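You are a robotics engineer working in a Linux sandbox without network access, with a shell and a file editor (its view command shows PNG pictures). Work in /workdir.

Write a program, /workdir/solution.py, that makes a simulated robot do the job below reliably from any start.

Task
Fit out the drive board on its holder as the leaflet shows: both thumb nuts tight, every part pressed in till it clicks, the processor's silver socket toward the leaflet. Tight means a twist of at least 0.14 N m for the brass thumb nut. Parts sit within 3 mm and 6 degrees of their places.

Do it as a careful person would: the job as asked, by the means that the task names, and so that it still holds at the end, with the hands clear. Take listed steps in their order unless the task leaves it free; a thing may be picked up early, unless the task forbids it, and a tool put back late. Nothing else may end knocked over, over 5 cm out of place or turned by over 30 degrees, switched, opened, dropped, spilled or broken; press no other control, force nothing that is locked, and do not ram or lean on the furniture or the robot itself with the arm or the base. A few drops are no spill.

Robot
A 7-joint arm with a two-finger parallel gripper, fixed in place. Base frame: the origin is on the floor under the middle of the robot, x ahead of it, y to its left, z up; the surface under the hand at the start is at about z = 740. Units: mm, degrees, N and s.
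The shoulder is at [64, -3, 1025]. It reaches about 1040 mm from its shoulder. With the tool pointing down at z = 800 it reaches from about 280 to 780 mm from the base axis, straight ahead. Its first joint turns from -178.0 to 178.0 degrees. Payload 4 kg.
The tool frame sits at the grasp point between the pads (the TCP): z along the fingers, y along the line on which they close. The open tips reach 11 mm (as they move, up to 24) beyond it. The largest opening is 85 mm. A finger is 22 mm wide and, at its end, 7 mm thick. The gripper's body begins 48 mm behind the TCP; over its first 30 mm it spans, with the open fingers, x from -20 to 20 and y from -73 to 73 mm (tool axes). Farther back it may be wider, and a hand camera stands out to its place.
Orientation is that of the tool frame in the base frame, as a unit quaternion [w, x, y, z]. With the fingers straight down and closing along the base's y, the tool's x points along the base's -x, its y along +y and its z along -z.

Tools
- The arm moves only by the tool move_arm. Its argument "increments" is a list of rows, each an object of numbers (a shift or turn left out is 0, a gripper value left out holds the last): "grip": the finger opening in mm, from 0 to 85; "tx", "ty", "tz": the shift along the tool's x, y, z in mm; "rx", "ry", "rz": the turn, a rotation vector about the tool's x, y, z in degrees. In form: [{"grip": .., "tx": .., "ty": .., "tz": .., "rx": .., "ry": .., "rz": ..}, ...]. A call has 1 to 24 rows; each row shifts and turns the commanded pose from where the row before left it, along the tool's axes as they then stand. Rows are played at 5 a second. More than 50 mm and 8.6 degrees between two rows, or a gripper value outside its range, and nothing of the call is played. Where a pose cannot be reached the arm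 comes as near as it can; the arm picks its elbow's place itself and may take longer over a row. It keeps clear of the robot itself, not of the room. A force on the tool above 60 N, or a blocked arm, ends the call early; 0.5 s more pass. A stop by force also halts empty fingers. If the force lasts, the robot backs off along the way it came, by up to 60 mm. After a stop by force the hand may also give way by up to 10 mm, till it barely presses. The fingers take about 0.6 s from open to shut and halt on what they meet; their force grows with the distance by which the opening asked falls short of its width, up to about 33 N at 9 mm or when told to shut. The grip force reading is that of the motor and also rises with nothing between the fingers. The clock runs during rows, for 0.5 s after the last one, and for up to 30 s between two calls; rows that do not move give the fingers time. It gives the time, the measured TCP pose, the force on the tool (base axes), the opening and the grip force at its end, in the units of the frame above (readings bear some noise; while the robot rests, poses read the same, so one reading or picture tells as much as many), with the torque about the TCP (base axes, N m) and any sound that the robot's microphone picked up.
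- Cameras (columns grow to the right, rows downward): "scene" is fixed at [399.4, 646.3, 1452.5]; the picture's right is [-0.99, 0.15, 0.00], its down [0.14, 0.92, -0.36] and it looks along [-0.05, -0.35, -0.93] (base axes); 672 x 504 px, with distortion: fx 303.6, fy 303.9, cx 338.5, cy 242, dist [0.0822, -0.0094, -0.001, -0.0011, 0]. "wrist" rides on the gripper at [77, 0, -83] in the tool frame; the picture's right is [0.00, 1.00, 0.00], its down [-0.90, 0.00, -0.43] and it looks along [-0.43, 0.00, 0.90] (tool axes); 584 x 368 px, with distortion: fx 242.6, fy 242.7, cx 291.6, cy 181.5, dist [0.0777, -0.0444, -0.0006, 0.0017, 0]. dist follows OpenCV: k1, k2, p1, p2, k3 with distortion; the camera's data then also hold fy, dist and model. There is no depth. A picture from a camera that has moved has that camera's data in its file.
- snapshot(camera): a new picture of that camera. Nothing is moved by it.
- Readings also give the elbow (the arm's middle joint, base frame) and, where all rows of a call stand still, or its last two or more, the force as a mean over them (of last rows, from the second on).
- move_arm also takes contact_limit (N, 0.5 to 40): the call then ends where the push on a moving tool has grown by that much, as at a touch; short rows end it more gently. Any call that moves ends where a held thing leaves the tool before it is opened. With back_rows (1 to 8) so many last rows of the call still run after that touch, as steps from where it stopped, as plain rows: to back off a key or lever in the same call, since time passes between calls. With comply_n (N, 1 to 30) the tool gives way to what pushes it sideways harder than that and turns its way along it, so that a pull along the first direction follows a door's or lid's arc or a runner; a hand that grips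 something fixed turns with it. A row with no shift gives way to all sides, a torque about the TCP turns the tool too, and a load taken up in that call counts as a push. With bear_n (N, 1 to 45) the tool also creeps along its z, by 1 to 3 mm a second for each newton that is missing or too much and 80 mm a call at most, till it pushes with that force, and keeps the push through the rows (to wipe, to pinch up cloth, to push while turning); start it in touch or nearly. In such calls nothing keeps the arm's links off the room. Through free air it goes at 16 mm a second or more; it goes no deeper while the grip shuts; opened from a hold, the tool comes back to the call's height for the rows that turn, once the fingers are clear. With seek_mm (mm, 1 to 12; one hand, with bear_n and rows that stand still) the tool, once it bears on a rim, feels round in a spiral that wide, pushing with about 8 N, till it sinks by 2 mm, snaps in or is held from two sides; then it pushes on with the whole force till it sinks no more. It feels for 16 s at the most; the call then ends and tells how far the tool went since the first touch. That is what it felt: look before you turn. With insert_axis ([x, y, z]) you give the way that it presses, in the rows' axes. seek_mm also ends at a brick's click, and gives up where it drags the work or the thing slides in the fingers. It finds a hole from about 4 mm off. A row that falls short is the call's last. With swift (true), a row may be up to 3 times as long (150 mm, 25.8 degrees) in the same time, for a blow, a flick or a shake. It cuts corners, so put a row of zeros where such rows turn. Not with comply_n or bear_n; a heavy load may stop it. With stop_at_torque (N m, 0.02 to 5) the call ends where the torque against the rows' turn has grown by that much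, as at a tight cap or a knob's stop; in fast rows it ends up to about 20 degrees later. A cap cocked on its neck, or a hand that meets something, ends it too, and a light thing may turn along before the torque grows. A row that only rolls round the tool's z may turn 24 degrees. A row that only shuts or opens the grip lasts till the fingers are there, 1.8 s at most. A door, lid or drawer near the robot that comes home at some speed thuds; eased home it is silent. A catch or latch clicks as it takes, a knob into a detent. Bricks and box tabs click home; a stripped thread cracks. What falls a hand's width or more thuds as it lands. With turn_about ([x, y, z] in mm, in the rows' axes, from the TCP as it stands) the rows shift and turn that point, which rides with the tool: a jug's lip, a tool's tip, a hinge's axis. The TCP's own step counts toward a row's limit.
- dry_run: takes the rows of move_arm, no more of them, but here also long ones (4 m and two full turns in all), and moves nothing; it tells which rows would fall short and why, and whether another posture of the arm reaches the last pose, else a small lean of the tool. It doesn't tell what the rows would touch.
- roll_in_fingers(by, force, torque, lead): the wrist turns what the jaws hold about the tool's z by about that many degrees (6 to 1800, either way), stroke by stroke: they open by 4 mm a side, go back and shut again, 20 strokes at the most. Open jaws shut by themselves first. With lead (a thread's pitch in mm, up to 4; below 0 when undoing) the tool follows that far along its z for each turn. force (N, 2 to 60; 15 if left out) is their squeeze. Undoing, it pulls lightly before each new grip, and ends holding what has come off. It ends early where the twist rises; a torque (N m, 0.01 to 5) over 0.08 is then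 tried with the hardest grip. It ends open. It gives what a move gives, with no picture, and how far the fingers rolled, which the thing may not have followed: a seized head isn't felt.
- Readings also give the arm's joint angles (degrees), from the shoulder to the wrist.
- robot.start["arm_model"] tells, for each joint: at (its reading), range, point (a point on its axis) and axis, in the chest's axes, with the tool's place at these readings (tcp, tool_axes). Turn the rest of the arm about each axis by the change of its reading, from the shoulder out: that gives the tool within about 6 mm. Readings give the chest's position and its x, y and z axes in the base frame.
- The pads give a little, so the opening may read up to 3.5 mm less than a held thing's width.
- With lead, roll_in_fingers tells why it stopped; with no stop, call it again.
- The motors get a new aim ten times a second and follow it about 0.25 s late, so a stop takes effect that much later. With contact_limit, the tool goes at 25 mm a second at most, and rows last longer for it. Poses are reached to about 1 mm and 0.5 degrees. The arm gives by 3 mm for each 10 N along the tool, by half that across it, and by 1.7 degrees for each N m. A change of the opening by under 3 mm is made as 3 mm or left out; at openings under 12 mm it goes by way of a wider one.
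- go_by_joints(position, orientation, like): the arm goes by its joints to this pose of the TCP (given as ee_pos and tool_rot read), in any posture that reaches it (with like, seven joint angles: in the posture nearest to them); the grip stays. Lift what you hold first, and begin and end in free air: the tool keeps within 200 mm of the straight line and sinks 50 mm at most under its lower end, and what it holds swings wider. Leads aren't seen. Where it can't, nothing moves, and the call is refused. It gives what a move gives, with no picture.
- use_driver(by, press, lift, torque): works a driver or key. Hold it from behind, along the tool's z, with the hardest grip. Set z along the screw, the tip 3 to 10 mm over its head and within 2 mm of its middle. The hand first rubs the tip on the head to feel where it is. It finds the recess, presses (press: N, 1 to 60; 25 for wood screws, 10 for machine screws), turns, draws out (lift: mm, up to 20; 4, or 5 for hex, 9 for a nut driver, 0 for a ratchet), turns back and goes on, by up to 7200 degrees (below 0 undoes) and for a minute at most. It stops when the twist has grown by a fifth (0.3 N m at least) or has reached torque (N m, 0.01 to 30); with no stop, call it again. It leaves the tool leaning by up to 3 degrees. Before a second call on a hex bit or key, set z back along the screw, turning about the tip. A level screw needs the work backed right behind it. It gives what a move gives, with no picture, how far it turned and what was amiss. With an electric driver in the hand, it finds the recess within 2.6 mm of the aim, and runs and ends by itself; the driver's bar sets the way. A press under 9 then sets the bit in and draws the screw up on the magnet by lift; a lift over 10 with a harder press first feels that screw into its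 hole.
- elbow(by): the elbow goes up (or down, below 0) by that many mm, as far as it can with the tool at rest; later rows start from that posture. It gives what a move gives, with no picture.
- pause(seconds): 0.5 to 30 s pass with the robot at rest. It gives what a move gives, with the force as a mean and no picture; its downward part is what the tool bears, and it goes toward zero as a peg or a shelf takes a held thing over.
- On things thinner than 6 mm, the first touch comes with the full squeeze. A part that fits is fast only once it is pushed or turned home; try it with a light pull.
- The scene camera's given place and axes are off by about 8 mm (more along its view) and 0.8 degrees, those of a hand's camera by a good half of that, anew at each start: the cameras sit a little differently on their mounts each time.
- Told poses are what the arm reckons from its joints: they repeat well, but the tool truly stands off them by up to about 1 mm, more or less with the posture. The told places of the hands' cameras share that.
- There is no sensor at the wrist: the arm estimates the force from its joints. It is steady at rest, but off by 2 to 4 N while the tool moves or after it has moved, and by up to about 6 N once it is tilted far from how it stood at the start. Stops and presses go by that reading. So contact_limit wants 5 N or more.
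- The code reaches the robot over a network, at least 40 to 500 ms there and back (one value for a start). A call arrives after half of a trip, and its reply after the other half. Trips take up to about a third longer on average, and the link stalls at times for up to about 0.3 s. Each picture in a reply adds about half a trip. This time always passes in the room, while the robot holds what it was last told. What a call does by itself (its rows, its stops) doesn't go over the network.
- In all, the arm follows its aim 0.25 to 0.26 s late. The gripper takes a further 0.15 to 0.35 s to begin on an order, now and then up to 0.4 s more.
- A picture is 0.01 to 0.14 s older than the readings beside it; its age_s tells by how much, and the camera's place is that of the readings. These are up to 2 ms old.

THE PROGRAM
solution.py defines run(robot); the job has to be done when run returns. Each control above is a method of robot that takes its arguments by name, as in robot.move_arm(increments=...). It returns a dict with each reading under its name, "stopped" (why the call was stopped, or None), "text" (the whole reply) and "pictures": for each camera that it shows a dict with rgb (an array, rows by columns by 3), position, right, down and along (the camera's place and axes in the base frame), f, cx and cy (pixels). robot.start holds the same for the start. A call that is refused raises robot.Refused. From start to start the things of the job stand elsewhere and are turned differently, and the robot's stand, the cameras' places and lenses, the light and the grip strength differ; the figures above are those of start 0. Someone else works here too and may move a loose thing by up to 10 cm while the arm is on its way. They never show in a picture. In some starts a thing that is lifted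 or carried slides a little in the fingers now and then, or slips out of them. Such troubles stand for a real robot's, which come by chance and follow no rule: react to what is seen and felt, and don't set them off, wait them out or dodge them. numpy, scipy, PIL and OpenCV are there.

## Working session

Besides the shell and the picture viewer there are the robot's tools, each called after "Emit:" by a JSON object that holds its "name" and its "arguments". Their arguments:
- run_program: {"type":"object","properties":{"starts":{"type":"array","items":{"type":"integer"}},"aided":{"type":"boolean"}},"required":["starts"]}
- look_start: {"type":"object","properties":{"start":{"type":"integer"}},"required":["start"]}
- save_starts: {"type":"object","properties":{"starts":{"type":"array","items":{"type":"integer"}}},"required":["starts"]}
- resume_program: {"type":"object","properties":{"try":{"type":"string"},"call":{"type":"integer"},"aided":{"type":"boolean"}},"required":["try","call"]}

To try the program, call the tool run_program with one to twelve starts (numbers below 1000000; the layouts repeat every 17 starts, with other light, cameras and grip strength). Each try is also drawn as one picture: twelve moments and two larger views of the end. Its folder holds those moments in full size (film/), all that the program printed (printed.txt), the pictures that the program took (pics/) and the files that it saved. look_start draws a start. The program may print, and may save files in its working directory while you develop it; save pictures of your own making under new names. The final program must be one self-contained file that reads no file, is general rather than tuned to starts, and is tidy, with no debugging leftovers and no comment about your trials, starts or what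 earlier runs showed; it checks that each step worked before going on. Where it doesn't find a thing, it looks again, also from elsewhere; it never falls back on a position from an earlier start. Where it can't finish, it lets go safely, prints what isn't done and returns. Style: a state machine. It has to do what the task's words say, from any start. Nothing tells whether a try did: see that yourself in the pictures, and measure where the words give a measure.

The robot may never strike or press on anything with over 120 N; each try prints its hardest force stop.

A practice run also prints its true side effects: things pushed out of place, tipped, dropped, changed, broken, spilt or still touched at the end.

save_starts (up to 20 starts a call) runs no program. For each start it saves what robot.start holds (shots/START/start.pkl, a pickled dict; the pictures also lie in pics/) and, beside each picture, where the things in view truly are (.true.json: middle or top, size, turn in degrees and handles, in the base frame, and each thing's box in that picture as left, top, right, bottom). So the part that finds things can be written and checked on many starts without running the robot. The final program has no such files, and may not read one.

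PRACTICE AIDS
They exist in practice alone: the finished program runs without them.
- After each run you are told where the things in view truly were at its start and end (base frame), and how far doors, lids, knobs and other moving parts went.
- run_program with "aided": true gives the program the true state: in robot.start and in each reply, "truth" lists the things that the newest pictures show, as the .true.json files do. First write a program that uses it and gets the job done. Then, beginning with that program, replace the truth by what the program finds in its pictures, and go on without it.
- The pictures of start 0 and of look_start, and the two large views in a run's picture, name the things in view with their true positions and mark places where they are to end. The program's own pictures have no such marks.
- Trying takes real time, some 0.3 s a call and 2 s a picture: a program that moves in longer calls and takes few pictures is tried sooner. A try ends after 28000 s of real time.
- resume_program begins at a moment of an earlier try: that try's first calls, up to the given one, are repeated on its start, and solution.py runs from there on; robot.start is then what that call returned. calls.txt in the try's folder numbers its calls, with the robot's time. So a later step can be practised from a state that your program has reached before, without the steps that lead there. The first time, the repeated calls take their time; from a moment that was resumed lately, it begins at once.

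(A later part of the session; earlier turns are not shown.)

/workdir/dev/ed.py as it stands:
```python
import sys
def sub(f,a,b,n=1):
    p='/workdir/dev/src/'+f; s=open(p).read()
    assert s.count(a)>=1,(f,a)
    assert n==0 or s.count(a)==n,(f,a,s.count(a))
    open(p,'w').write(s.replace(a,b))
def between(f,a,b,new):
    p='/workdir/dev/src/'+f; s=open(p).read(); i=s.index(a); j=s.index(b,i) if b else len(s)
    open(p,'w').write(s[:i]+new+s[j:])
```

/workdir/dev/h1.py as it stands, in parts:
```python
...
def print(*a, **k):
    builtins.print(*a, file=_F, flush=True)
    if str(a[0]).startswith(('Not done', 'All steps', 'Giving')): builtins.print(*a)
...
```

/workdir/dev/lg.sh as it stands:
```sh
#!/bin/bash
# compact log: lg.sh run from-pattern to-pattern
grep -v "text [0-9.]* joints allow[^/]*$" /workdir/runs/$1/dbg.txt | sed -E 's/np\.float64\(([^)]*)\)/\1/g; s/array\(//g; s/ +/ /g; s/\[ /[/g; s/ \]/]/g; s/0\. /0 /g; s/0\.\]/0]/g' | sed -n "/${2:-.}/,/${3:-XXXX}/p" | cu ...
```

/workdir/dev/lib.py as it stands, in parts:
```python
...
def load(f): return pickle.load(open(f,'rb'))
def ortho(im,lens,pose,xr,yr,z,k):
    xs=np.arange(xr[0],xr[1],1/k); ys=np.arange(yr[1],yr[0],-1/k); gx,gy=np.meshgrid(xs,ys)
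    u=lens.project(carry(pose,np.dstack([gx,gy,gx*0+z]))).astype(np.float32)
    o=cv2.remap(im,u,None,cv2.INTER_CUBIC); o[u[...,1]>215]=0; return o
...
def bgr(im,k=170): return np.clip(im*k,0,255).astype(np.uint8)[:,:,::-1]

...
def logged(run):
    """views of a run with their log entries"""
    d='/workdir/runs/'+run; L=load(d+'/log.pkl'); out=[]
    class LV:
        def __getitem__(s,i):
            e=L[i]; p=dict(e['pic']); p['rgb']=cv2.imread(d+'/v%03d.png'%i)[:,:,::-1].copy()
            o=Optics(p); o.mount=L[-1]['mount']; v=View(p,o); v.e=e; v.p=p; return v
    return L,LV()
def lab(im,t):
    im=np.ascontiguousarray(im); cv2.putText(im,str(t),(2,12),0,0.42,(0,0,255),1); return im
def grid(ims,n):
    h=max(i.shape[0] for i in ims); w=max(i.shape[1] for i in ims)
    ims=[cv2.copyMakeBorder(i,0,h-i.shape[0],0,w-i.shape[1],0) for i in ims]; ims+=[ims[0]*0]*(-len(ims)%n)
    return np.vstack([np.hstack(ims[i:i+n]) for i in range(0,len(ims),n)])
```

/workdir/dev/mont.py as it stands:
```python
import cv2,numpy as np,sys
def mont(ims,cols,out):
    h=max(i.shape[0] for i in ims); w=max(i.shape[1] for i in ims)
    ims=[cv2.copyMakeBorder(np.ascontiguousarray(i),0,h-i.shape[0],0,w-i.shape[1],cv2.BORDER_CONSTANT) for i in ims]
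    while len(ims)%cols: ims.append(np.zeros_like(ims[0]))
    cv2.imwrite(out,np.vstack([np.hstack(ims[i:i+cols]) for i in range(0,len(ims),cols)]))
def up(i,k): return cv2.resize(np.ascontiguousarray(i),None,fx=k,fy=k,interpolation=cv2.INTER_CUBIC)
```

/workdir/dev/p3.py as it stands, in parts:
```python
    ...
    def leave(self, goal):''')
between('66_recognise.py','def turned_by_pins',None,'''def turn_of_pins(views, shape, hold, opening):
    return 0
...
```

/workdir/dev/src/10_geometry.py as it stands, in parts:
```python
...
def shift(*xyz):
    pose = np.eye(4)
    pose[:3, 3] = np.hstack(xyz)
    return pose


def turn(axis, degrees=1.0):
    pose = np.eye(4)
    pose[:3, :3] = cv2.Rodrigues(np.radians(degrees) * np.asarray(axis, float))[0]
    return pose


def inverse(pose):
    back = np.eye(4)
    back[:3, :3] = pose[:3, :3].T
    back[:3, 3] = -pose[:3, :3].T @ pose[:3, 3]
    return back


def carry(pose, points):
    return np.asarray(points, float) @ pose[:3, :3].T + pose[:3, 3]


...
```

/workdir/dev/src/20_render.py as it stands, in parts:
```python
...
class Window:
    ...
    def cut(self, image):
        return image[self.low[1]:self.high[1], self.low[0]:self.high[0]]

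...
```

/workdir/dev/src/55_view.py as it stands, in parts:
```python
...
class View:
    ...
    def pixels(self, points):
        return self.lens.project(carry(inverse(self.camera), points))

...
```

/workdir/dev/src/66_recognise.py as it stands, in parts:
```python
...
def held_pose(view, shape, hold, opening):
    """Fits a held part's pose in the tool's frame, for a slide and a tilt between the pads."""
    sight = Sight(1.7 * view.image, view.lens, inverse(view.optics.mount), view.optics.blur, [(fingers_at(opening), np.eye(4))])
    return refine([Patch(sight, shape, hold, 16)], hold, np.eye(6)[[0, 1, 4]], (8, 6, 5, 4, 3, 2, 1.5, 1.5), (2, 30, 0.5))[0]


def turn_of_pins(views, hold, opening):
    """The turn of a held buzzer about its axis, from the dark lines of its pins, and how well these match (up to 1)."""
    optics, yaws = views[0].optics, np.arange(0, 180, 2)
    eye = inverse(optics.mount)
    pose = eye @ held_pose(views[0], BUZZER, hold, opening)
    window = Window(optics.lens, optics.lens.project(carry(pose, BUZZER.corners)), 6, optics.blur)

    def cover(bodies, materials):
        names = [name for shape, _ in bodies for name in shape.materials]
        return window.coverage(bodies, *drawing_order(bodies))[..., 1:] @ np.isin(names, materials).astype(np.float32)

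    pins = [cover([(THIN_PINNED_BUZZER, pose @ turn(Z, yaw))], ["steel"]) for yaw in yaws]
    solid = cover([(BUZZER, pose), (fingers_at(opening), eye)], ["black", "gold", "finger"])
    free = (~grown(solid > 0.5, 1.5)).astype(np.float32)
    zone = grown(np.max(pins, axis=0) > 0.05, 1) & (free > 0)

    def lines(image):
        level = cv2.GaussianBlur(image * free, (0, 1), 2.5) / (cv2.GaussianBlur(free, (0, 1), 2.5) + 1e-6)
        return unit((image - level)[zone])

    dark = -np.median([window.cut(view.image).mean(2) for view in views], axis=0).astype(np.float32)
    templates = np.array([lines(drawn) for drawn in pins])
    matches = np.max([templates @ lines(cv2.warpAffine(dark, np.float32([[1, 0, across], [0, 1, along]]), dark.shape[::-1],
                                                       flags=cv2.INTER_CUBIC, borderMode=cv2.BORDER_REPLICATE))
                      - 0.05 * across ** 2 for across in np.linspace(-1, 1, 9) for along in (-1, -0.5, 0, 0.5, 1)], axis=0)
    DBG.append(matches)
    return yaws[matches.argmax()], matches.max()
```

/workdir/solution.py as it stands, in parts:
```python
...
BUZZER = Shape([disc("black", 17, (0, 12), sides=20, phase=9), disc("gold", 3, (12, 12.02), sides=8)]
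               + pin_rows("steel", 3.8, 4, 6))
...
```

```bash
cd /workdir/dev; python3 - <<'EOF'
from ed import *
sub('66_recognise.py','    DBG.append(matches)\n','')
sub('66_recognise.py','def turn_of_pins(views, hold, opening):','def turn_of_pins(view, hold, opening):')
sub('66_recognise.py','views[0].optics, np','view.optics, np')
sub('66_recognise.py','held_pose(views[0], BUZZER','held_pose(view, BUZZER')
sub('66_recognise.py','dark = -np.median([window.cut(view.image).mean(2) for view in views], axis=0).astype(np.float32)','dark = -window.cut(view.image).mean(2)')
EOF
for s in 51 52 55 56 57 59 60 61 62 64 65; do echo "== $s $(tail -1 ../runs/039_start$s/dbg.txt)"; W=140 ./lg.sh 039_start$s | grep -B2 -E "Interrupted|short|text|survey" | grep -v "^--" | tail -n +2 | head -24; done
```

```text
== 51 end t 1744.0 cpu 130
Fitted: knob
[1738 v114] finish 
 short 1742.4 [2.08 2.32 -0.55 0.26 -0.02 0.59] [360.2 296.92 965.35] [13.2, 26.6, -45.3, 96.6, 20.3, 65.5, -19.6] [44.5 19.94 0 97.64 -0.29
== 52 end t 1600.6 cpu 141
== 55 end t 1948.5 cpu 122
[904] plan red driver: put c18 w20.3 lean 44>-59 from [548.08 10.73] to [560 0]
 v42 refit ([-0.02, -0.19, 0.1 , 0.37, 0 , 0.08]), 'err [-0.32 0.18 0.38] yaw 73.0 tilt 103') flaw 0.2
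Interrupted: the fingers did not close on the red driver
 v95 refit ([0 , -0.33, -0.21, 0.72, 0 , -0]), 'err [0.23 0.09 0.35] yaw 21.0 tilt 90') flaw 0.17
 table 0.08
 text 1472.0 stopped in row 1: the held thing left the tool; the commanded pose is now the measured one
Interrupted: stopped in row 1: the held thing left the tool; the commanded pose is now the measured one
 v98 refit ([0 , -0.44, 0.09, -0.2 , -0 , 0]), 'err [-0.09 0.11 0.35] yaw 20.0 tilt 90') flaw 0.14
 table 0.17
 text 1507.5 stopped in row 1: the held thing left the tool; the commanded pose is now the measured one
Interrupted: stopped in row 1: the held thing left the tool; the commanded pose is now the measured one
== 56 end t 2064.9 cpu 148
 insert 11 3.5 at [-1.2 1. 7.7] F [-0.7 -1.7 7.7] w 18.8
 insert 13 3 at [-0.8 1.2 7.5] F [-0.2 0.3 11.7] w 18.8
Interrupted: the knob does not find its seat
 insert 11 3.5 at [-0.8 1.1 6.9] F [-0.5 0.1 9.9] w 18.8
 insert 13 3 at [-0.9 1.1 6.8] F [-1.9 0.2 10.7] w 18.8
Interrupted: the knob does not find its seat
== 57 end t 1934.2 cpu 162
 v27 slide -0.0 tilt 1
 gripped 20.7 [-0.19 -0 -0.14 0 0.11 -0]
 text 181.1 stopped in row 11: the held thing left the tool; the commanded pose is now the measured one
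Interrupted: stopped in row 11: the held thing left the tool; the commanded pose is now the measured one
 v73 refit ([0.04, 0.01, -0.17, 0.1 , -0 , 0.02]), 'err [1.53 -1.02 0.38] yaw 97.0 tilt 103') flaw 0.22
 gripped 20.3 [0.29 0 -0.03 0 0.14 0]
 text 1039.1 stopped in row 6: the held thing left the tool; the commanded pose is now the measured one
Interrupted: stopped in row 6: the held thing left the tool; the commanded pose is now the measured one
== 59 end t 1721.4 cpu 142
 v55 refit ([0.02, 0.11, -0.11, -0.7 , 0 , -0.16]), 'err [-1.29 1.36 0.38] yaw -50.0 tilt 103') flaw 0.22
 gripped 20.5 [0.03 0 -0.44 0 0.01 0]
 text 749.1 stopped in row 1: the force on the tool changed by as much as was asked; the commanded pose now lies on the row's line, as far a
 v117 refit ([-0.14, 0 , -0.47, -0 , -0.54, 0]), 'err [-0.5 1.1 -0.02] yaw 33.0 tilt 90') flaw 0.07
 gripped 20.8 [0 -0.05 0.68 -0.02 0 0]
 text 1425.7 stopped in row 24: the held thing left the tool; the commanded pose is now the measured one
Interrupted: stopped in row 24: the held thing left the tool; the commanded pose is now the measured one
== 60 end t 1942.5 cpu 138
 insert 11 3.5 at [1. 1.5 7.3] F [2.4 1. 8.6] w 18.9
 insert 13 3 at [1. 1.5 7.1] F [1.9 -0.3 13.4] w 18.9
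Interrupted: the knob does not find its seat
 insert 11 3.5 at [0 1.8 7.3] F [0.3 -0.5 10.7] w 18.9
 insert 13 3 at [-0 1.8 7.2] F [-0.4 0.1 12.7] w 18.9
Interrupted: the knob does not find its seat
== 61 end t 1856.8 cpu 156
 v73 refit ([-0.01, 0.07, 0 , 0 , 0 , 0]), 'err [-0.29 -1.39 0.01] yaw 154.0 tilt 0') flaw 0.11
 gripped 16.7 [0 -0.05 -0.41 -0 0 0]
 text 1117.8 stopped in row 21: the held thing left the tool; the commanded pose is now the measured one
Interrupted: stopped in row 21: the held thing left the tool; the commanded pose is now the measured one
 v97 slide 0.0 tilt 1
 gripped 18.7 [0.21 -0 -0.01 0 0.01 0]
 text 1384.7 stopped in row 14: the held thing left the tool; the commanded pose is now the measured one
Interrupted: stopped in row 14: the held thing left the tool; the commanded pose is now the measured one
 gripped 12.1 [0.28 0 0.01 0 0.04 -0]
 v120 slide 1.4 tilt -1
Interrupted: the first terminal block has slid in the fingers
[1595 v121] recover first terminal block
 text 1608.8 stopped in row 1: the force on the tool changed by as much as was asked; the commanded pose now lies on the row's line, as far 
== 62 end t 1616.0 cpu 128
== 64 end t 2038.0 cpu 200
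 v69 refit ([0.01, -0.06, -0.04, 0.53, -0 , 0.12]), 'err [-0.27 -0.79 0.38] yaw -127.0 tilt 103') flaw 0.41
 gripped 20.5 [-0 0 0.57 0 -0.07 0]
 text 1063.7 stopped in row 9: the held thing left the tool; the commanded pose is now the measured one
Interrupted: stopped in row 9: the held thing left the tool; the commanded pose is now the measured one
== 65 end t 2330.6 cpu 159
[107] plan board: FIT c5 w16 lean -1>-0 from [570.15 391.33] to [569.83 196.43]
 v21 refit ([-0.21, -0.24, 1. , -0.46, 0.41, -0.19]), 'err [-0.1 0.97 -0.41] yaw 0.0 tilt 0') flaw 0
Interrupted: the fingers did not close on the board
```

```bash
cd /workdir/dev; W=120 ./lg.sh 039_start56 "plan knob" | awk '!/insert (5 2|7 2.5|9 3.5|11 3.5)/' | head -70
```

```text
[1613] plan knob: FIT c-2 w18.7 lean -0>0 from [682.71 73.48] to [576.55 202.81]
 v125 refit ([0.06, -0.07, 0 , 0 , 0 , 0]), 'err [-1.23 -0.59 0.01] yaw -32.0 tilt 0') flaw 0.05
 v126 slide -0.5 tilt 2
 gripped 18.8 [-0.64 0 0.17 -0 0.23 -0]
 v127 slide -0.1 tilt -0
 v127 align share 0.64 [0.11 -0.25 0.25 0.04 0.02 -0.02] 18.8 err [-0.5 0.06 -0.58] yaw 13.0 tilt 0
 insert 5 0 at [-0.1 -0.3 8.3] F [-0.5 -0.3 5.1] w 18.8
 insert 13 3 at [-0.7 -0.6 7.7] F [1.8 -2.1 10.4] w 18.8
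 insert 5 0 at [-0.6 -0.3 8.2] F [2. -4.8 2.5] w 18.8
 insert 13 3 at [-1.2 -0.1 7.4] F [-1.7 -3.8 13.] w 18.8
 insert 5 0 at [0.5 0.6 9.3] F [-1.8 -2.4 3.7] w 18.8
 insert 13 3 at [-0.2 -2.1 7.7] F [-0.5 -5.4 11.6] w 18.8
 insert 5 0 at [0.4 -0.5 8.1] F [0.4 -3.1 4.1] w 18.8
 insert 13 3 at [0.6 -0.6 7.7] F [0.9 -1.8 10.6] w 18.8
 insert 5 0 at [-0 0.3 9.1] F [0.9 -3.2 7.] w 18.8
 insert 13 3 at [-0.8 1.2 7.5] F [-0.2 0.3 11.7] w 18.8
Interrupted: the knob does not find its seat
[1784 v128] recover knob
 v128 want knob at [683.28 72.62]: ('knob', 0.03, 'up', [0., 0., 1.])) 0 1.1s
[1794] plan knob: FIT c-2 w18.7 lean -0>0 from [683.02 72.59] to [576.28 202.71]
 v129 refit ([0.03, -0.08, 0 , 0 , 0 , 0]), 'err [-0.94 -0.49 0.01] yaw -32.0 tilt 0') flaw 0.04
 v130 slide -0.3 tilt 2
 gripped 18.8 [-0.52 -0 -0.06 -0 0.23 -0]
 v131 slide -0.1 tilt 0
 v131 align share 0.64 [-0.06 0.19 0.21 0.04 0.02 0.06] 18.8 err [-1.4 -0.07 -0.22] yaw 13.0 tilt 0
 insert 5 0 at [-0.4 -0.2 7.6] F [1. -3.5 6.8] w 18.8
 insert 13 3 at [-1. -0.6 7.4] F [0.3 -1. 10.5] w 18.8
 insert 5 0 at [-0.6 -0 8.1] F [-0.4 -4.4 2.8] w 18.8
 insert 13 3 at [-1.7 -0.5 7.1] F [-1.3 -3.8 11.3] w 18.8
 insert 5 0 at [0.1 0 8.6] F [0 -2.8 7.7] w 18.8
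 insert 13 3 at [-0.6 -1.8 7.1] F [-2.1 -5.3 10.5] w 18.8
 insert 5 0 at [0.1 -0.6 7.4] F [1.9 -2.9 4.7] w 18.8
 insert 13 3 at [0.3 -0.7 7.] F [2.4 -1.6 8.3] w 18.8
 insert 5 0 at [-0.6 0.9 7.9] F [0.2 -1.4 2.2] w 18.8
 insert 13 3 at [-0.9 1.1 6.8] F [-1.9 0.2 10.7] w 18.8
Interrupted: the knob does not find its seat
[1958 v132] recover knob
 v132 want knob at [682.66 71.43]: ('knob', 0.03, 'up', [0., 0., 1.])) 0 1.3s
[1967] plan knob: FIT c-2 w18.7 lean -0>0 from [682.66 71.41] to [576.51 202.72]
 v133 refit ([-0.03, -0.03, 0 , 0 , 0 , 0]), 'err [-1.37 -0.61 0.01] yaw -33.0 tilt 0') flaw 0.04
 v134 slide -0.2 tilt 1
 gripped 18.8 [-0.41 -0 -0.14 -0 0.23 -0]
 v135 slide -0.1 tilt 0
 v135 align share 0.65 [0.1 0.07 0.56 -0.01 0.03 0.02] 18.8 err [-1.27 -0.44 0.45] yaw 12.0 tilt 0
 insert 5 0 at [0.1 -0.1 7.5] F [0.5 -3.5 2.4] w 18.8
 insert 13 3 at [-0.9 -0.5 6.7] F [-0.8 -5.5 11.] w 18.8
 insert 5 0 at [-0.6 -0.1 7.6] F [-1.7 -4.3 3.4] w 18.8
 insert 13 3 at [-1.2 -0.2 6.5] F [-2. -0.8 13.9] w 18.8
 push 13 0 at [0.3 -0.2 6.5] F [0.2 -1.2 12.9] w 18.8
 push 16 1.5 at [-0.3 0 6.5] F [-0.6 -2.1 13.2] w 18.8
 push 19 1.5 at [-0.9 -0.3 0.1] F [1.4 -3.3 5.3] w 18.8
 heard snap 2058.4
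 push 22 1.5 at [-0.4 -0.2 -1.5] F [0.5 -0.7 15.9] w 18.8
Fitted: knob
[2061 v136] finish 
All steps are done.
end t 2064.9 cpu 148
```

```bash
cd /workdir/dev; for s in 51 52 55 57 59 60 61 62 64 65; do echo == $s; W=100 ./lg.sh 039_start$s "plan knob: FIT" | grep -E "plan|insert|push|heard" | awk '{ if ($1=="insert"||$1=="push") {sub(/ w .*/,""); sub(/ F \[[^ ]* [^ ]*/," F"); printf "%s |", $0} else printf "%s |", substr($0,1,45)}' | cut -c1-900; echo; done
```

```text
== 51
[1570] plan knob: FIT c1 w18.7 lean 7>7 from  | insert 5 0 at [-0.5 -0.7 7.5] F 3.1] | insert 5 2 at [-0.7 -0.7 7.5] F 2.6] | insert 7 2.5 at [-0.5 -0.8 7.4] F 4.1] | insert 9 3.5 at [-0.7 -0.7 7.3] F 6.3] | insert 11 3.5 at [-0.7 -0.8 7.3] F 5.5] | insert 13 3 at [-0.7 -0.7 7.1] F 7.8] | insert 5 0 at [-0.6 -0.2 8.] F 2.8] | insert 5 2 at [-1.1 -0.3 7.7] F 2.7] | insert 7 2.5 at [-1.6 -0.5 7.8] F 3.6] | insert 9 3.5 at [-1.9 -0.6 7.7] F 6.] | insert 11 3.5 at [-1.8 -0.5 7.5] F 7.8] | insert 13 3 at [-1.6 -0.5 7.5] F 8.8] | insert 5 0 at [-0.1 -0.1 8.8] F 3.1] | insert 5 2 at [-0.5 -2.2 7.8] F 3.1] | insert 7 2.5 at [-0.6 -2.2 7.3] F 3.6] | insert 9 3.5 at [-1.2 -1. 7.4] F 7.6] | insert 11 3.5 at [-1.5 -0.6 7.3] F 7.3] | insert 13 3 at [-0.8 -0.6 7.3] F 8.1] | insert 5 0 at [-0.3 -0.2 7.7] F 1.9] | insert 5 2 at [-0.5 -0.6 7.6] F 3.4] | insert 7 2.5 at [-0.1 -1.2 7.5] F 4.6] | insert 9 3

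== 52
[1560] plan knob: FIT c-2 w18.7 lean -0>0 fro | insert 5 0 at [-0.5 -0.7 7.4] F 2.3] | insert 5 2 at [-0.1 -0.7 5.2] F 0.9] | push 13 0 at [-0.2 -0.5 1.1] F 5.6] | heard snap 1592.8 | push 16 1.5 at [-0.2 -0.4 -1.5] F 9.5] | push 19 0 at [-0.2 -0.5 -1.5] F 15.3] |

== 55
[1900] plan knob: FIT c-2 w18.7 lean -0>0 fro | insert 5 0 at [-0.3 0.1 6.1] F 4.7] | insert 5 2 at [-0.3 0.2 3.4] F 1.1] | push 13 0 at [-0.4 0.1 0.6] F 8.4] | heard snap 1938.9 | push 16 1.5 at [-0.2 0.2 -0.8] F 12.5] | push 19 0 at [-0.2 0.3 -0.8] F 16.4] |

== 57
[1886] plan knob: FIT c-2 w18.7 lean -0>0 fro | insert 5 0 at [-0.2 -0.4 8.] F 3.] | insert 5 2 at [-0.1 -0.4 6.3] F 0.8] | insert 7 2.5 at [-0.3 -0.6 3.5] F 0.4] | push 13 0 at [-0.1 -0.5 0.7] F 5.9] | heard snap 1925.0 | push 16 1.5 at [0.2 -0.5 -0.5] F 10.4] | push 19 0 at [0.2 -0.5 -0.5] F 14.2] |

== 59
[1676] plan knob: FIT c-2 w18.7 lean -0>0 fro | insert 5 0 at [-0.4 -0.5 6.5] F 2.4] | insert 5 2 at [-0.4 -0.5 5.] F 0.2] | push 13 0 at [-0.7 -0.5 1.2] F 1.2] | push 16 1.5 at [-0.6 -0.5 -0.1] F 9.3] | heard snap 1713.5 | push 19 1.5 at [-0.5 -0.5 -1.1] F 11.5] | push 22 0 at [-0.4 -0.4 -1.1] F 14.9] |

== 60
[1504] plan knob: FIT c9 w18.7 lean -14>-14 f | insert 5 0 at [-0.3 -0.7 7.9] F 3.6] | insert 5 2 at [-0.4 -0.9 7.8] F 4.9] | insert 7 2.5 at [-0.3 -0.6 7.7] F 4.8] | insert 9 3.5 at [-0.2 -0.6 7.6] F 6.] | insert 11 3.5 at [-0.2 -0.5 7.5] F 9.] | insert 13 3 at [-0.3 -0.6 7.5] F 10.4] | insert 5 0 at [0.5 -0.2 9.] F 4.7] | insert 5 2 at [-1.3 0 7.8] F 3.2] | insert 7 2.5 at [-1.4 -0 7.5] F 6.1] | insert 9 3.5 at [-1.3 0.1 7.4] F 10.6] | insert 11 3.5 at [-1.6 -0.2 7.3] F 11.3] | insert 13 3 at [-1.6 -0.3 7.3] F 13.3] | insert 5 0 at [1. -0.2 8.7] F 5.8] | insert 5 2 at [0.6 -0.9 7.9] F 3.8] | insert 7 2.5 at [0.5 -1.1 7.7]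 F 6.5] | insert 9 3.5 at [0.5 -1.3 7.6] F 8.5] | insert 11 3.5 at [0.6 -1.4 7.4] F 10.7] | insert 13 3 at [0.7 -1.4 7.4] F 11.2] | insert 5 0 at [1.7 -0.3 7.9] F 2.1] | insert 5 2 at [2.1 -0.2 7.5] F 4.3] | insert 7 2.5 at [2.5 -0.4 7.5] F 5.5] | insert 9 3.5 at [2.5 

== 61
[1809] plan knob: FIT c-2 w18.7 lean -0>0 fro | insert 5 0 at [-0.2 -0.1 6.5] F 2.3] | insert 5 2 at [-0.1 -0.3 4.5] F -0.2] | push 13 0 at [-0.3 -0.3 1.] F 1.9] | heard snap 1848.3 | push 16 1.5 at [0.3 -0.1 0] F 7.3] | push 19 0 at [0.3 -0.1 0] F 11.2] |

== 62
[1570] plan knob: FIT c-2 w18.7 lean -0>-0 fr | insert 5 0 at [-0.5 -0.6 7.5] F 2.2] | insert 5 2 at [-0.5 -0.7 5.7] F 0.2] | insert 7 2.5 at [-0.3 -0.6 3.1] F 1.] | push 13 0 at [-0.4 -0.7 0.3] F 4.3] | heard snap 1609.0 | push 16 1.5 at [-0.2 -0.4 -0.7] F 9.7] | push 19 0 at [-0.2 -0.4 -0.7] F 12.9] |

== 64
[1977] plan knob: FIT c-2 w18.7 lean -0>0 fro | insert 5 0 at [-0.8 -0.6 7.5] F 0.2] | insert 5 2 at [-0.4 -0.8 7.] F 5.] | insert 7 2.5 at [-0.5 -0.9 7.] F 4.1] | insert 9 3.5 at [-0.4 -0.6 4.5] F 1.2] | push 13 0 at [-0.2 -0.8 3.2] F 6.8] | push 16 1.5 at [-0.2 -0.6 -0.2] F 5.3] | heard snap 2028.6 | push 19 1.5 at [-0.5 -0.9 -1.6] F 11.8] | push 22 0 at [-0.4 -0.9 -1.6] F 17.2] |

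== 65
[2236] plan knob: FIT c-2 w18.7 lean -0>0 fro | insert 5 0 at [-0.4 -0.2 8.] F 2.] | insert 5 2 at [-0.1 -0.5 7.8] F 3.4] | insert 7 2.5 at [0 -0.8 6.6] F 4.2] | insert 9 3.5 at [0.3 -0.6 6.1] F 7.6] | insert 11 3.5 at [0.3 -0.7 6.] F 7.9] | insert 13 3 at [0.3 -0.6 5.9] F 9.8] | push 13 0 at [0.3 -0.6 5.9] F 10] | push 16 1.5 at [0.2 -0.6 5.8] F 12.4] | push 19 1.5 at [0.2 -0.5 5.7] F 13.9] | push 22 1.5 at [0.1 -0.5 5.7] F 14.3] | push 12 0 at [-0.8 -0.1 7.6] F 9.3] | push 18 1 at [-2.3 -1.7 6.9] F 13.] | heard snap 2320.8 | push 25 1 at [-5. -1.2 -0.5] F 5.8] | push 32 0 at [-4.9 -1.2 -0.7] F 23.9] |
```

```bash
cd /workdir/dev; cat > st.py <<'EOF'
import re,sys,glob,collections
R=collections.defaultdict(list)
for d in sorted(glob.glob(f'/workdir/runs/{sys.argv[1]}_start*')):
    cur=None; s=d.split('start')[-1]
    for l in open(d+'/dbg.txt'):
        m=re.search(r'plan (.*): FIT',l)
        if m: cur=[s,0,0,'',0]; R[m.group(1).replace('first ','').replace('second ','').split(' ')[-1]].append(cur)
        if cur is None: continue
        w=l.split()
        if w[0]=='insert': cur[1]+=1
        if w[0]=='push':
            cur[2]+=1
            if w[1]=='12': cur[3]+='T'
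        if w[0]=='Interrupted:': cur[3]+='!'; cur=None
        elif w[0]=='Giving': cur[3]+='G'
        elif w[0]=='Fitted:': cur=None
for k,v in R.items(): print(k,' '.join(f'{c[1]}'+(f'/{c[2]}' if c[2] else '')+c[3]+(f'({c[0]})' if c[1]>6 or 'T' in c[3] else '') for c in v))
EOF
python3 st.py 039; python3 st.py 038
```

```text
board 2 2 2 1 1 1 2 1 2 2 2 0! 2
nut 2 2 2 2 2G 1! 2 1 2 1 0! 2 2 2 2 2 2 2 1 2 2 2 2 2 2G
processor 6/3 5/2 4/3 4/3 5/4 5/4 4/4 6/3 5/3 4/3 5/3
driver 1/4 2/4 2/4 2/4 1/4 2/4 2/3 1/4 1/4 2/4 2/4 2/4 2/4 1/4 2/4 2/4 2/8T(59) 2/8T(59) 1/4 2/4 1/4 2/4 2/4 1/4 1/4 2/4 2/4 1/4 2/4 1/4 2/4 1/4 2/8T(65)
buzzer 2/4 2/4 2/3 1/3 2/4 2/4 2/4 3/4 2/4 2/4 2/4
relay 5/3 4/3 5/1 5/3 5/3 6/3 5/3 5/3 6/3 4/3 4/3
fuse 4/1 3/3 3/3 3/2 3/3 3/3 4/1 0! 3/3 4/3 3/3 3/3
block 2/4 2/4 2/4 2/4 1/4 2/4 1/4 2/4 2/4 3/8T(57) 2/8T(59) 3/4 3/4 2/4 0! 2/4 2/4 2/4 2/4 2/4 1/4 2/8T(65) 2/4
knob 24/4(51) 2/3 2/3 30!(56) 30!(56) 12/4(56) 3/3 2/4 30!(60) 30!(60) 2/4 2/3 3/3 4/4 6/8T(65)
board 1 2 2 1 1 0 2 2 2
processor 4/3 5/2 5/3 5/3 4/3 5/2 5/3 5/4
buzzer 1/3 2/4 3/4 2/4 2/4 1/4 3/8T(7) 2/4
```

```bash
cd /workdir/dev; for s in 51 52 55 56 57 59 60 61 62 64 65; do echo == $s; W=140 ./lg.sh 039_start$s "plan knob: FIT" | grep -E "plan|align|slide" | sed -E 's/share.*err/err/; s/from.*//' | tr '\n' '|'; echo; done; grep -l "plan knob" ../runs/03[0-8]*/dbg.txt
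```

```text
== 51
[1570] plan knob: FIT c1 w18.7 lean 7>7 | v112 slide -0.5 tilt 3| v113 slide -0.1 tilt 0| v113 align err [0.15 0.71 -0.12] yaw 13.0 tilt 0|
== 52
[1560] plan knob: FIT c-2 w18.7 lean -0>0 | v130 slide -0.9 tilt 4| v131 slide -0.3 tilt 1| v131 align err [-0.48 0.93 -0.67] yaw 107.0 tilt 0|
== 55
[1900] plan knob: FIT c-2 w18.7 lean -0>0 | v133 slide -0.0 tilt 2| v134 slide -0.2 tilt -1| v134 align err [-0.1 0.31 -0.8] yaw -79.0 tilt 0|
== 56
[1613] plan knob: FIT c-2 w18.7 lean -0>0 | v126 slide -0.5 tilt 2| v127 slide -0.1 tilt -0| v127 align err [-0.5 0.06 -0.58] yaw 13.0 tilt 0|[1794] plan knob: FIT c-2 w18.7 lean -0>0 | v130 slide -0.3 tilt 2| v131 slide -0.1 tilt 0| v131 align err [-1.4 -0.07 -0.22] yaw 13.0 tilt 0|[1967] plan knob: FIT c-2 w18.7 lean -0>0 | v134 slide -0.2 tilt 1| v135 slide -0.1 tilt 0| v135 align err [-1.27 -0.44 0.45] yaw 12.0 tilt 0|
== 57
[1886] plan knob: FIT c-2 w18.7 lean -0>0 | v147 slide -0.2 tilt 2| v148 slide -0.0 tilt 2| v148 align err [1.11 -0.43 -0.18] yaw -105.0 tilt 0|
== 59
[1676] plan knob: FIT c-2 w18.7 lean -0>0 | v145 slide -0.6 tilt 0| v146 slide -0.0 tilt 1| v146 align err [-0.86 0.56 -0.4] yaw -82.0 tilt 0|
== 60
[1504] plan knob: FIT c9 w18.7 lean -14>-14 | v116 slide 0.2 tilt 6| v117 slide -0.3 tilt 5| v117 align err [-0.73 -0.67 -0.56] yaw -121.0 tilt 0|[1676] plan knob: FIT c9 w18.7 lean -14>-14 | v120 slide 0.3 tilt 7| v121 slide -0.2 tilt 6| v121 align err [-1.2 -0.2 0.05] yaw -121.0 tilt 1|[1867] plan knob: put c6 w18.5 lean -20>-20 |[1894] plan knob: FIT c-2 w18.7 lean -0>0 | v128 slide -0.7 tilt 1| v129 slide 0.1 tilt 1| v129 align err [-1.98 -1.14 -0.54] yaw -104.0 tilt 0|
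== 61
[1809] plan knob: FIT c-2 w18.7 lean -0>0 | v139 slide -0.2 tilt 2| v140 slide -0.1 tilt -0| v140 align err [-0.05 -1.14 0.13] yaw 95.0 tilt 0|
== 62
[1570] plan knob: FIT c-2 w18.7 lean -0>-0 | v123 slide -0.9 tilt 5| v124 slide 0.0 tilt 1| v124 align err [-0.6 -0.21 -0.47] yaw -103.0 tilt 0|
== 64
[1977] plan knob: FIT c-2 w18.7 lean -0>0 | v164 slide -0.2 tilt 3| v165 slide -0.1 tilt 1| v165 align err [-0.65 -0.95 -0.18] yaw -68.0 tilt 0|
== 65
[2236] plan knob: FIT c-2 w18.7 lean -0>0 | v132 slide 0.0 tilt 2| v133 slide -0.2 tilt 1| v133 align err [-0.6 0.2 0.38] yaw -53.0 tilt 1|
../runs/037_start2/dbg.txt
../runs/037_start7/dbg.txt
```

```bash
cd /workdir/dev; export OMP_NUM_THREADS=1; cat > t23.py <<'EOF'
from lib import *
ims=[]
for s in (52,55,56,57,59,61,62,64):
    L,V=logged(f'039_start{s}')
    i=[i for i,e in enumerate(L) if e['step']==12 and e['name']=='pick' and e['hold'] is None][0]
    v=V[i]; e=L[i]; T=[t for t in e['truth'] if 'knob' in t['name']][0]
    P=shift(e['part'][:3,3])@turn(Z,T['yaw'])
    o=ortho(v.image,v.lens,inverse(v.camera)@P,(-14,14),(-14,14),16,6)
    ims.append(lab(bgr(o,230),f'{s} y{T["yaw"]}'))
for s in (52,55,56,57,59,61,62,64):
    L,V=logged(f'039_start{s}')
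    i=[i for i,e in enumerate(L) if e['step']==12 and e['name']=='align'][0]
    v=V[i]; e=L[i]
    o=ortho(v.image,v.lens,inverse(v.camera)@e['board']@shift(42,-42,0),(-14,14),(-14,14),14,6)
    ims.append(lab(bgr(o,200),f'{s}'))
for s in (52,55,56,57,59,61,62,64):
    L,V=logged(f'039_start{s}')
    i=[i for i,e in enumerate(L) if e['step']==12 and e['name']=='align'][0]
    v=V[i]; e=L[i]; u=v.pixels(carry(v.hand@e['hold'],(0,0,8))).astype(int)
    ims.append(cv2.resize(bgr(v.image,250)[u[1]-28:u[1]+28,u[0]-28:u[0]+28],None,fx=3,fy=3,interpolation=cv2.INTER_CUBIC))
cv2.imwrite('a.png',grid(ims,8))
for s in range(17):
    L=load(sorted(glob.glob(f'/workdir/shots/{s}/start.pkl'))[0]) if glob.glob(f'/workdir/shots/{s}/start.pkl') else None
    f=glob.glob(f'/workdir/shots/{s}/**/*scene.true.json',recursive=True)
    if f:
        T=json.load(open(f[0])); T=T['things'] if isinstance(T,dict) and 'things' in T else T
        print(s,[t.get('yaw') for t in T if 'knob' in t['name']],end='; ')
EOF
python3 t23.py; grep -n "42, -42" -A3 src/52_board.py
```

```text
0 [28.0]; 1 [62.0]; 2 [-119.0]; 3 [88.0]; 4 [-124.0]; 5 [-32.0]; 6 [-150.0]; 7 [65.0]; 8 [-126.0]; 9 [-151.0]; 10 [50.0]; 11 [-89.0]; 12 [-110.0]; 13 [-113.0]; 14 [-98.0]; 15 [-160.0]; 16 [-143.0]; 24:    (42, -42): [box("steel", 11.7, 11.7, (0, 6.1)), box("white", 5.4, 4.1, (6.1, 16.3))],
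25-}
26-BOARD_SIZE, BOARD_THICKNESS = np.array([170.0, 120.0]), 1.6
27-HEAT_SINK = box("steel", (-1, 15), 30, (0, 26))
```

View /workdir/dev/a.png

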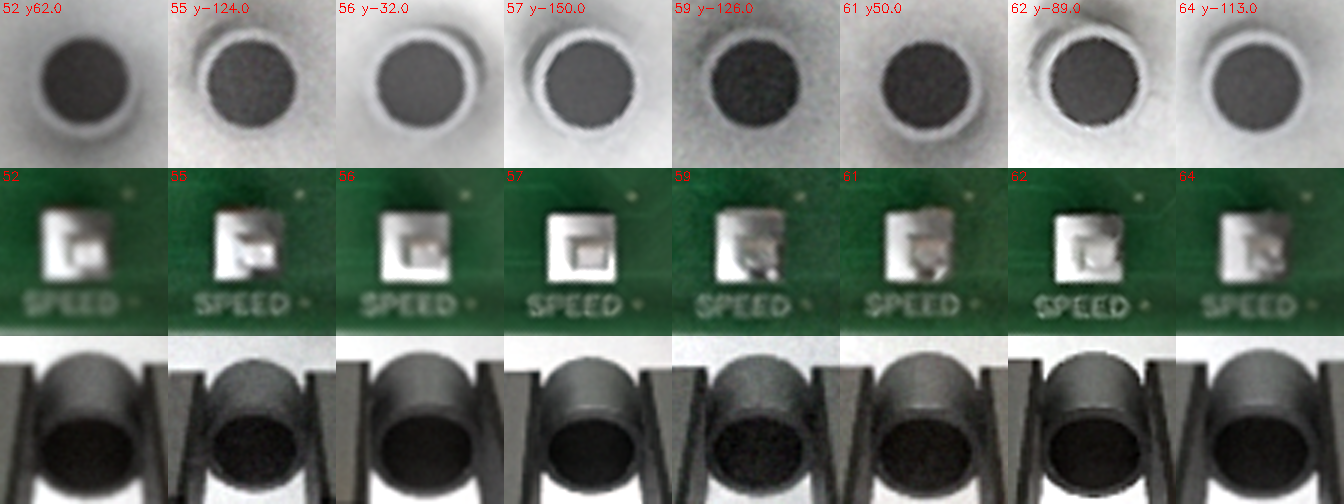

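```bash
cd /workdir/dev; W=150 ./lg.sh 039_start55 "904. plan red" "FIT" ; echo; W=150 ./lg.sh 039_start55 "plan fuse" "Fitted" | grep -v insert; echo; W=150 ./lg.sh 039_start65 "plan board" "Fitted" | head -12; echo; W=150 ./lg.sh 039_start54 "Fitted: board" "plan first thumb"
```

```text
[904] plan red driver: put c18 w20.3 lean 44>-59 from [548.08 10.73] to [560 0]
 v42 refit ([-0.02, -0.19, 0.1 , 0.37, 0 , 0.08]), 'err [-0.32 0.18 0.38] yaw 73.0 tilt 103') flaw 0.2
Interrupted: the fingers did not close on the red driver
[918 v43] recover red driver
 v46 want red driver at [531.69 -49.45]: ('red driver', 0.29, 'up', [-0.97, 0 , -0.22])) 2 1.6s
[946] plan red driver: put c19 w20.3 lean 44>-59 from [528.5 -53.45] to [540 -40]
 v48 refit ([-0.05, -0.06, 0.21, -0.02, 0 , -0.01]), 'err [-0.44 0.31 0.38] yaw 52.0 tilt 103') flaw 0.21
 gripped 20.4 [0.16 0 0.02 0 0.09 0]
 v50 want red driver at [540.23 -41.53]: ('red driver', 0.43, 'up', [0., 0., 1.])) 1 1.3s
[978] plan red driver: FIT c6 w10 lean -7>-7 from [540.19 -41.48] to [757.62 188.76]

[1455] plan fuse: put c11 w19.1 lean -0>-0 from [709.65 -121.38] to [741.88 -18.14]
 v95 refit ([0 , -0.33, -0.21, 0.72, 0 , -0]), 'err [0.23 0.09 0.35] yaw 21.0 tilt 90') flaw 0.17
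 table 0.08
 text 1472.0 stopped in row 1: the held thing left the tool; the commanded pose is now the measured one
Interrupted: stopped in row 1: the held thing left the tool; the commanded pose is now the measured one
[1472 v96] recover fuse
 v96 want fuse at [710.45 -121.82]: ('fuse', 0.2, 'up', [-1., 0., 0])) 0 0.5s
[1489] plan fuse: put c10 w19.1 lean -0>-0 from [714.64 -120.38] to [721.93 1.82]
 v98 refit ([0 , -0.44, 0.09, -0.2 , -0 , 0]), 'err [-0.09 0.11 0.35] yaw 20.0 tilt 90') flaw 0.14
 table 0.17
 text 1507.5 stopped in row 1: the held thing left the tool; the commanded pose is now the measured one
Interrupted: stopped in row 1: the held thing left the tool; the commanded pose is now the measured one
[1508 v99] recover fuse
 v99 want fuse at [718.32 -118.95]: ('fuse', 0.22, 'up', [-1., 0., 0])) 0 0.5s
[1525] plan fuse: put c11 w19.1 lean -0>-0 from [722.53 -117.35] to [721.89 1.86]
 v101 refit ([0 , -0.17, -0.36, -0.62, -0 , 0]), 'err [0.34 -0.02 0.35] yaw 21.0 tilt 90') flaw 0.14
 table -0.03
 gripped 13.2 [2.08 0.03 0 -0 -0 -0.12]
 v103 want fuse at [720.78 0.5]: ('fuse', 0.17, 'up', [-1., 0., 0])) 0 1.5s
[1561] plan fuse: FIT c-1 w18.8 lean 42>-48 from [723.98 3.58] to [718.45 73.02]
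 v104 refit ([0 , -0.07, 0.18, 0.64, 0 , -0]), 'err [-0.12 -0.32 0.35] yaw 44.0 tilt 90') flaw 0.11
 table -0.52
 v105 slide 0.1 tilt -1
 gripped 18.8 [0.47 -0 0.09 0 0.05 0]
 v106 slide 0.3 tilt 0
 v106 align share 0.85 [-0.21 -0.13 -0.66 -0.01 -0.01 -0] 18.8 err [-0.24 0.13 -0.53] yaw -90.0 tilt 0
 push 13 0 at [-0.5 -0.4 2.5] F [-2.4 1.1 13.5] w 18.8
 heard snap 1616.9
 push 16 1.5 at [-0.8 -0.3 -0.8] F [1.2 0.7 13.1] w 18.8
 push 19 0 at [-0.7 -0.3 -0.8] F [-0.2 -0.8 19.8] w 18.8
Fitted: fuse

[107] plan board: FIT c5 w16 lean -1>-0 from [570.15 391.33] to [569.83 196.43]
 v21 refit ([-0.21, -0.24, 1. , -0.46, 0.41, -0.19]), 'err [-0.1 0.97 -0.41] yaw 0.0 tilt 0') flaw 0
Interrupted: the fingers did not close on the board
[121 v22] recover board
[129] plan board: FIT c5 w16 lean -0>-0 from [489.94 434.12] to [569.83 196.43]
 v24 refit ([-0.11, -0.38, 0.6 , -0.13, -0.23, 0]), 'err [-0.19 0.67 -0.48] yaw -2.0 tilt 0') flaw 0
 gripped 15.5 [-0 -0.06 0.9 -0.17 0 -0]
 v25 align share 0.80 [0.16 -0.3 -3.67 -1.37 0.02 0.09] 15.5 err [-0.06 0.7 -0.17] yaw -90.0 tilt 1
 insert 5 0 at [-0.5 -0.4 10] F [2.6 1. -1.2] w 15.5
 insert 5 2 at [-0.5 0.1 7.3] F [3.2 1.1 -0.9] w 15.5
 lay_board 6 0 at [-0.8 0.2 -0.2] F [4.6 0.5 2.5] w 15.5
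Fitted: board

Fitted: board
 v25 want thumb nut at [760.4 -37.26]: ('red driver', 0.4, 'up', [-0.97, 0 , -0.22])) 6 5.1s
 v26 want thumb nut at [771.76 132.7]: ('thumb nut', 0.36, 'up', [-0.77, 0 , 0.64])) 1 3.0s
[165] plan first thumb nut: put c21 w22.3 lean -10>-10 from [772.94 128.16] to [682.46 255.23]
```

```bash
cd /workdir/dev; for s in 57 59 61 64; do echo == $s; W=135 ./lg.sh 039_start$s | grep -A6 "^Interrupted" | grep -v -E "^Interrupted|^--|refit|slide|gripped"; done
```

```text
== 57
[181 v28] recover first thumb nut
 v31 want thumb nut at [694.63 140.57]: ('thumb nut', 0.1, 'up', [-0.77, 0 , 0.64])) 2 4.9s
[217] plan first thumb nut: put c1 w20.7 lean 0>0 from [690.36 134.59] to [700.11 134.63]
 v35 want thumb nut at [700.21 141.76]: ('thumb nut', 0.16, 'up', [-0.77, 0 , 0.64])) 2 4.0s
[1039 v75] recover purple driver
 v78 want purple driver at [649.44 -16.97]: ('purple driver', 0.43, 'up', [-0.97, 0 , -0.22])) 4 5.1s
[1071] plan purple driver: put c12 w20.3 lean 44>-59 from [650.68 -12.17] to [700 -60]
 v82 want purple driver at [700.24 -58.74]: ('purple driver', 0.35, 'up', [0., 0., 1.])) 3 1.9s
== 59
[1426 v119] recover first terminal block
 v123 want terminal block at [581.6 354.73]: ('terminal block', 0.1, 'up', [0., -1., 0])) 1 1.8s
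[1453] plan first terminal block: put c6 w20.7 lean -0>-0 from [583.51 357.52] to [580.76 363.01]
 v127 want terminal block at [580.37 359.35]: ('terminal block', 0.11, 'up', [0., -1., 0])) 1 2.3s
== 61
[1118 v74] recover buzzer
 v74 want buzzer at [734.39 305.79]: ('buzzer', 0.05, 'up', [0., 0., 1.])) 1 0.6s
[1128] plan buzzer: put c7 w16.8 lean 30>30 from [733.89 304.77] to [700 280]
 pins 0 true 62
[1385 v98] recover fuse
 v101 want fuse at [715.31 -101.68]: ('fuse', 0.21, 'up', [-1., 0., 0])) 0 0.7s
[1414] plan fuse: put c3 w18.8 lean -0>-0 from [711.07 -100.6] to [699.55 -102.61]
 table -0.07
[1595 v121] recover first terminal block
 text 1608.8 stopped in row 1: the force on the tool changed by as much as was asked; the commanded pose now lies on the row's line, as
 v121 want terminal block at [497.72 18.99]: ('terminal block', 0.35, 'up', [0., 0., 1.])) 0 4.0s
[1618] plan first terminal block: FIT c-1 w11.9 lean -0>-0 from [497.84 19.18] to [574.64 175.78]
== 64
[1064 v71] recover white driver
 v74 want white driver at [535.49 -59.17]: ('relay', 0.19, 'up', [-1., 0., 0])) 1 4.3s
 v75 want white driver at [473.7 -112.99]: ('fuse', 0.14, 'up', [-1., 0., 0])) 1 1.7s
 v76 want white driver at [728.65 102.95]: ('terminal block', 0.12, 'up', [0., -1., 0])) 3 5.7s
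 v77 want white driver at [601.73 -188.33]: ('terminal block', 0.1, 'up', [0., -1., 0])) 3 2.4s
 v78 want white driver at [629.29 -355.59]: ('white driver', 0.98, 'up', [-0.97, 0 , -0.22])) 2 1.1s
```

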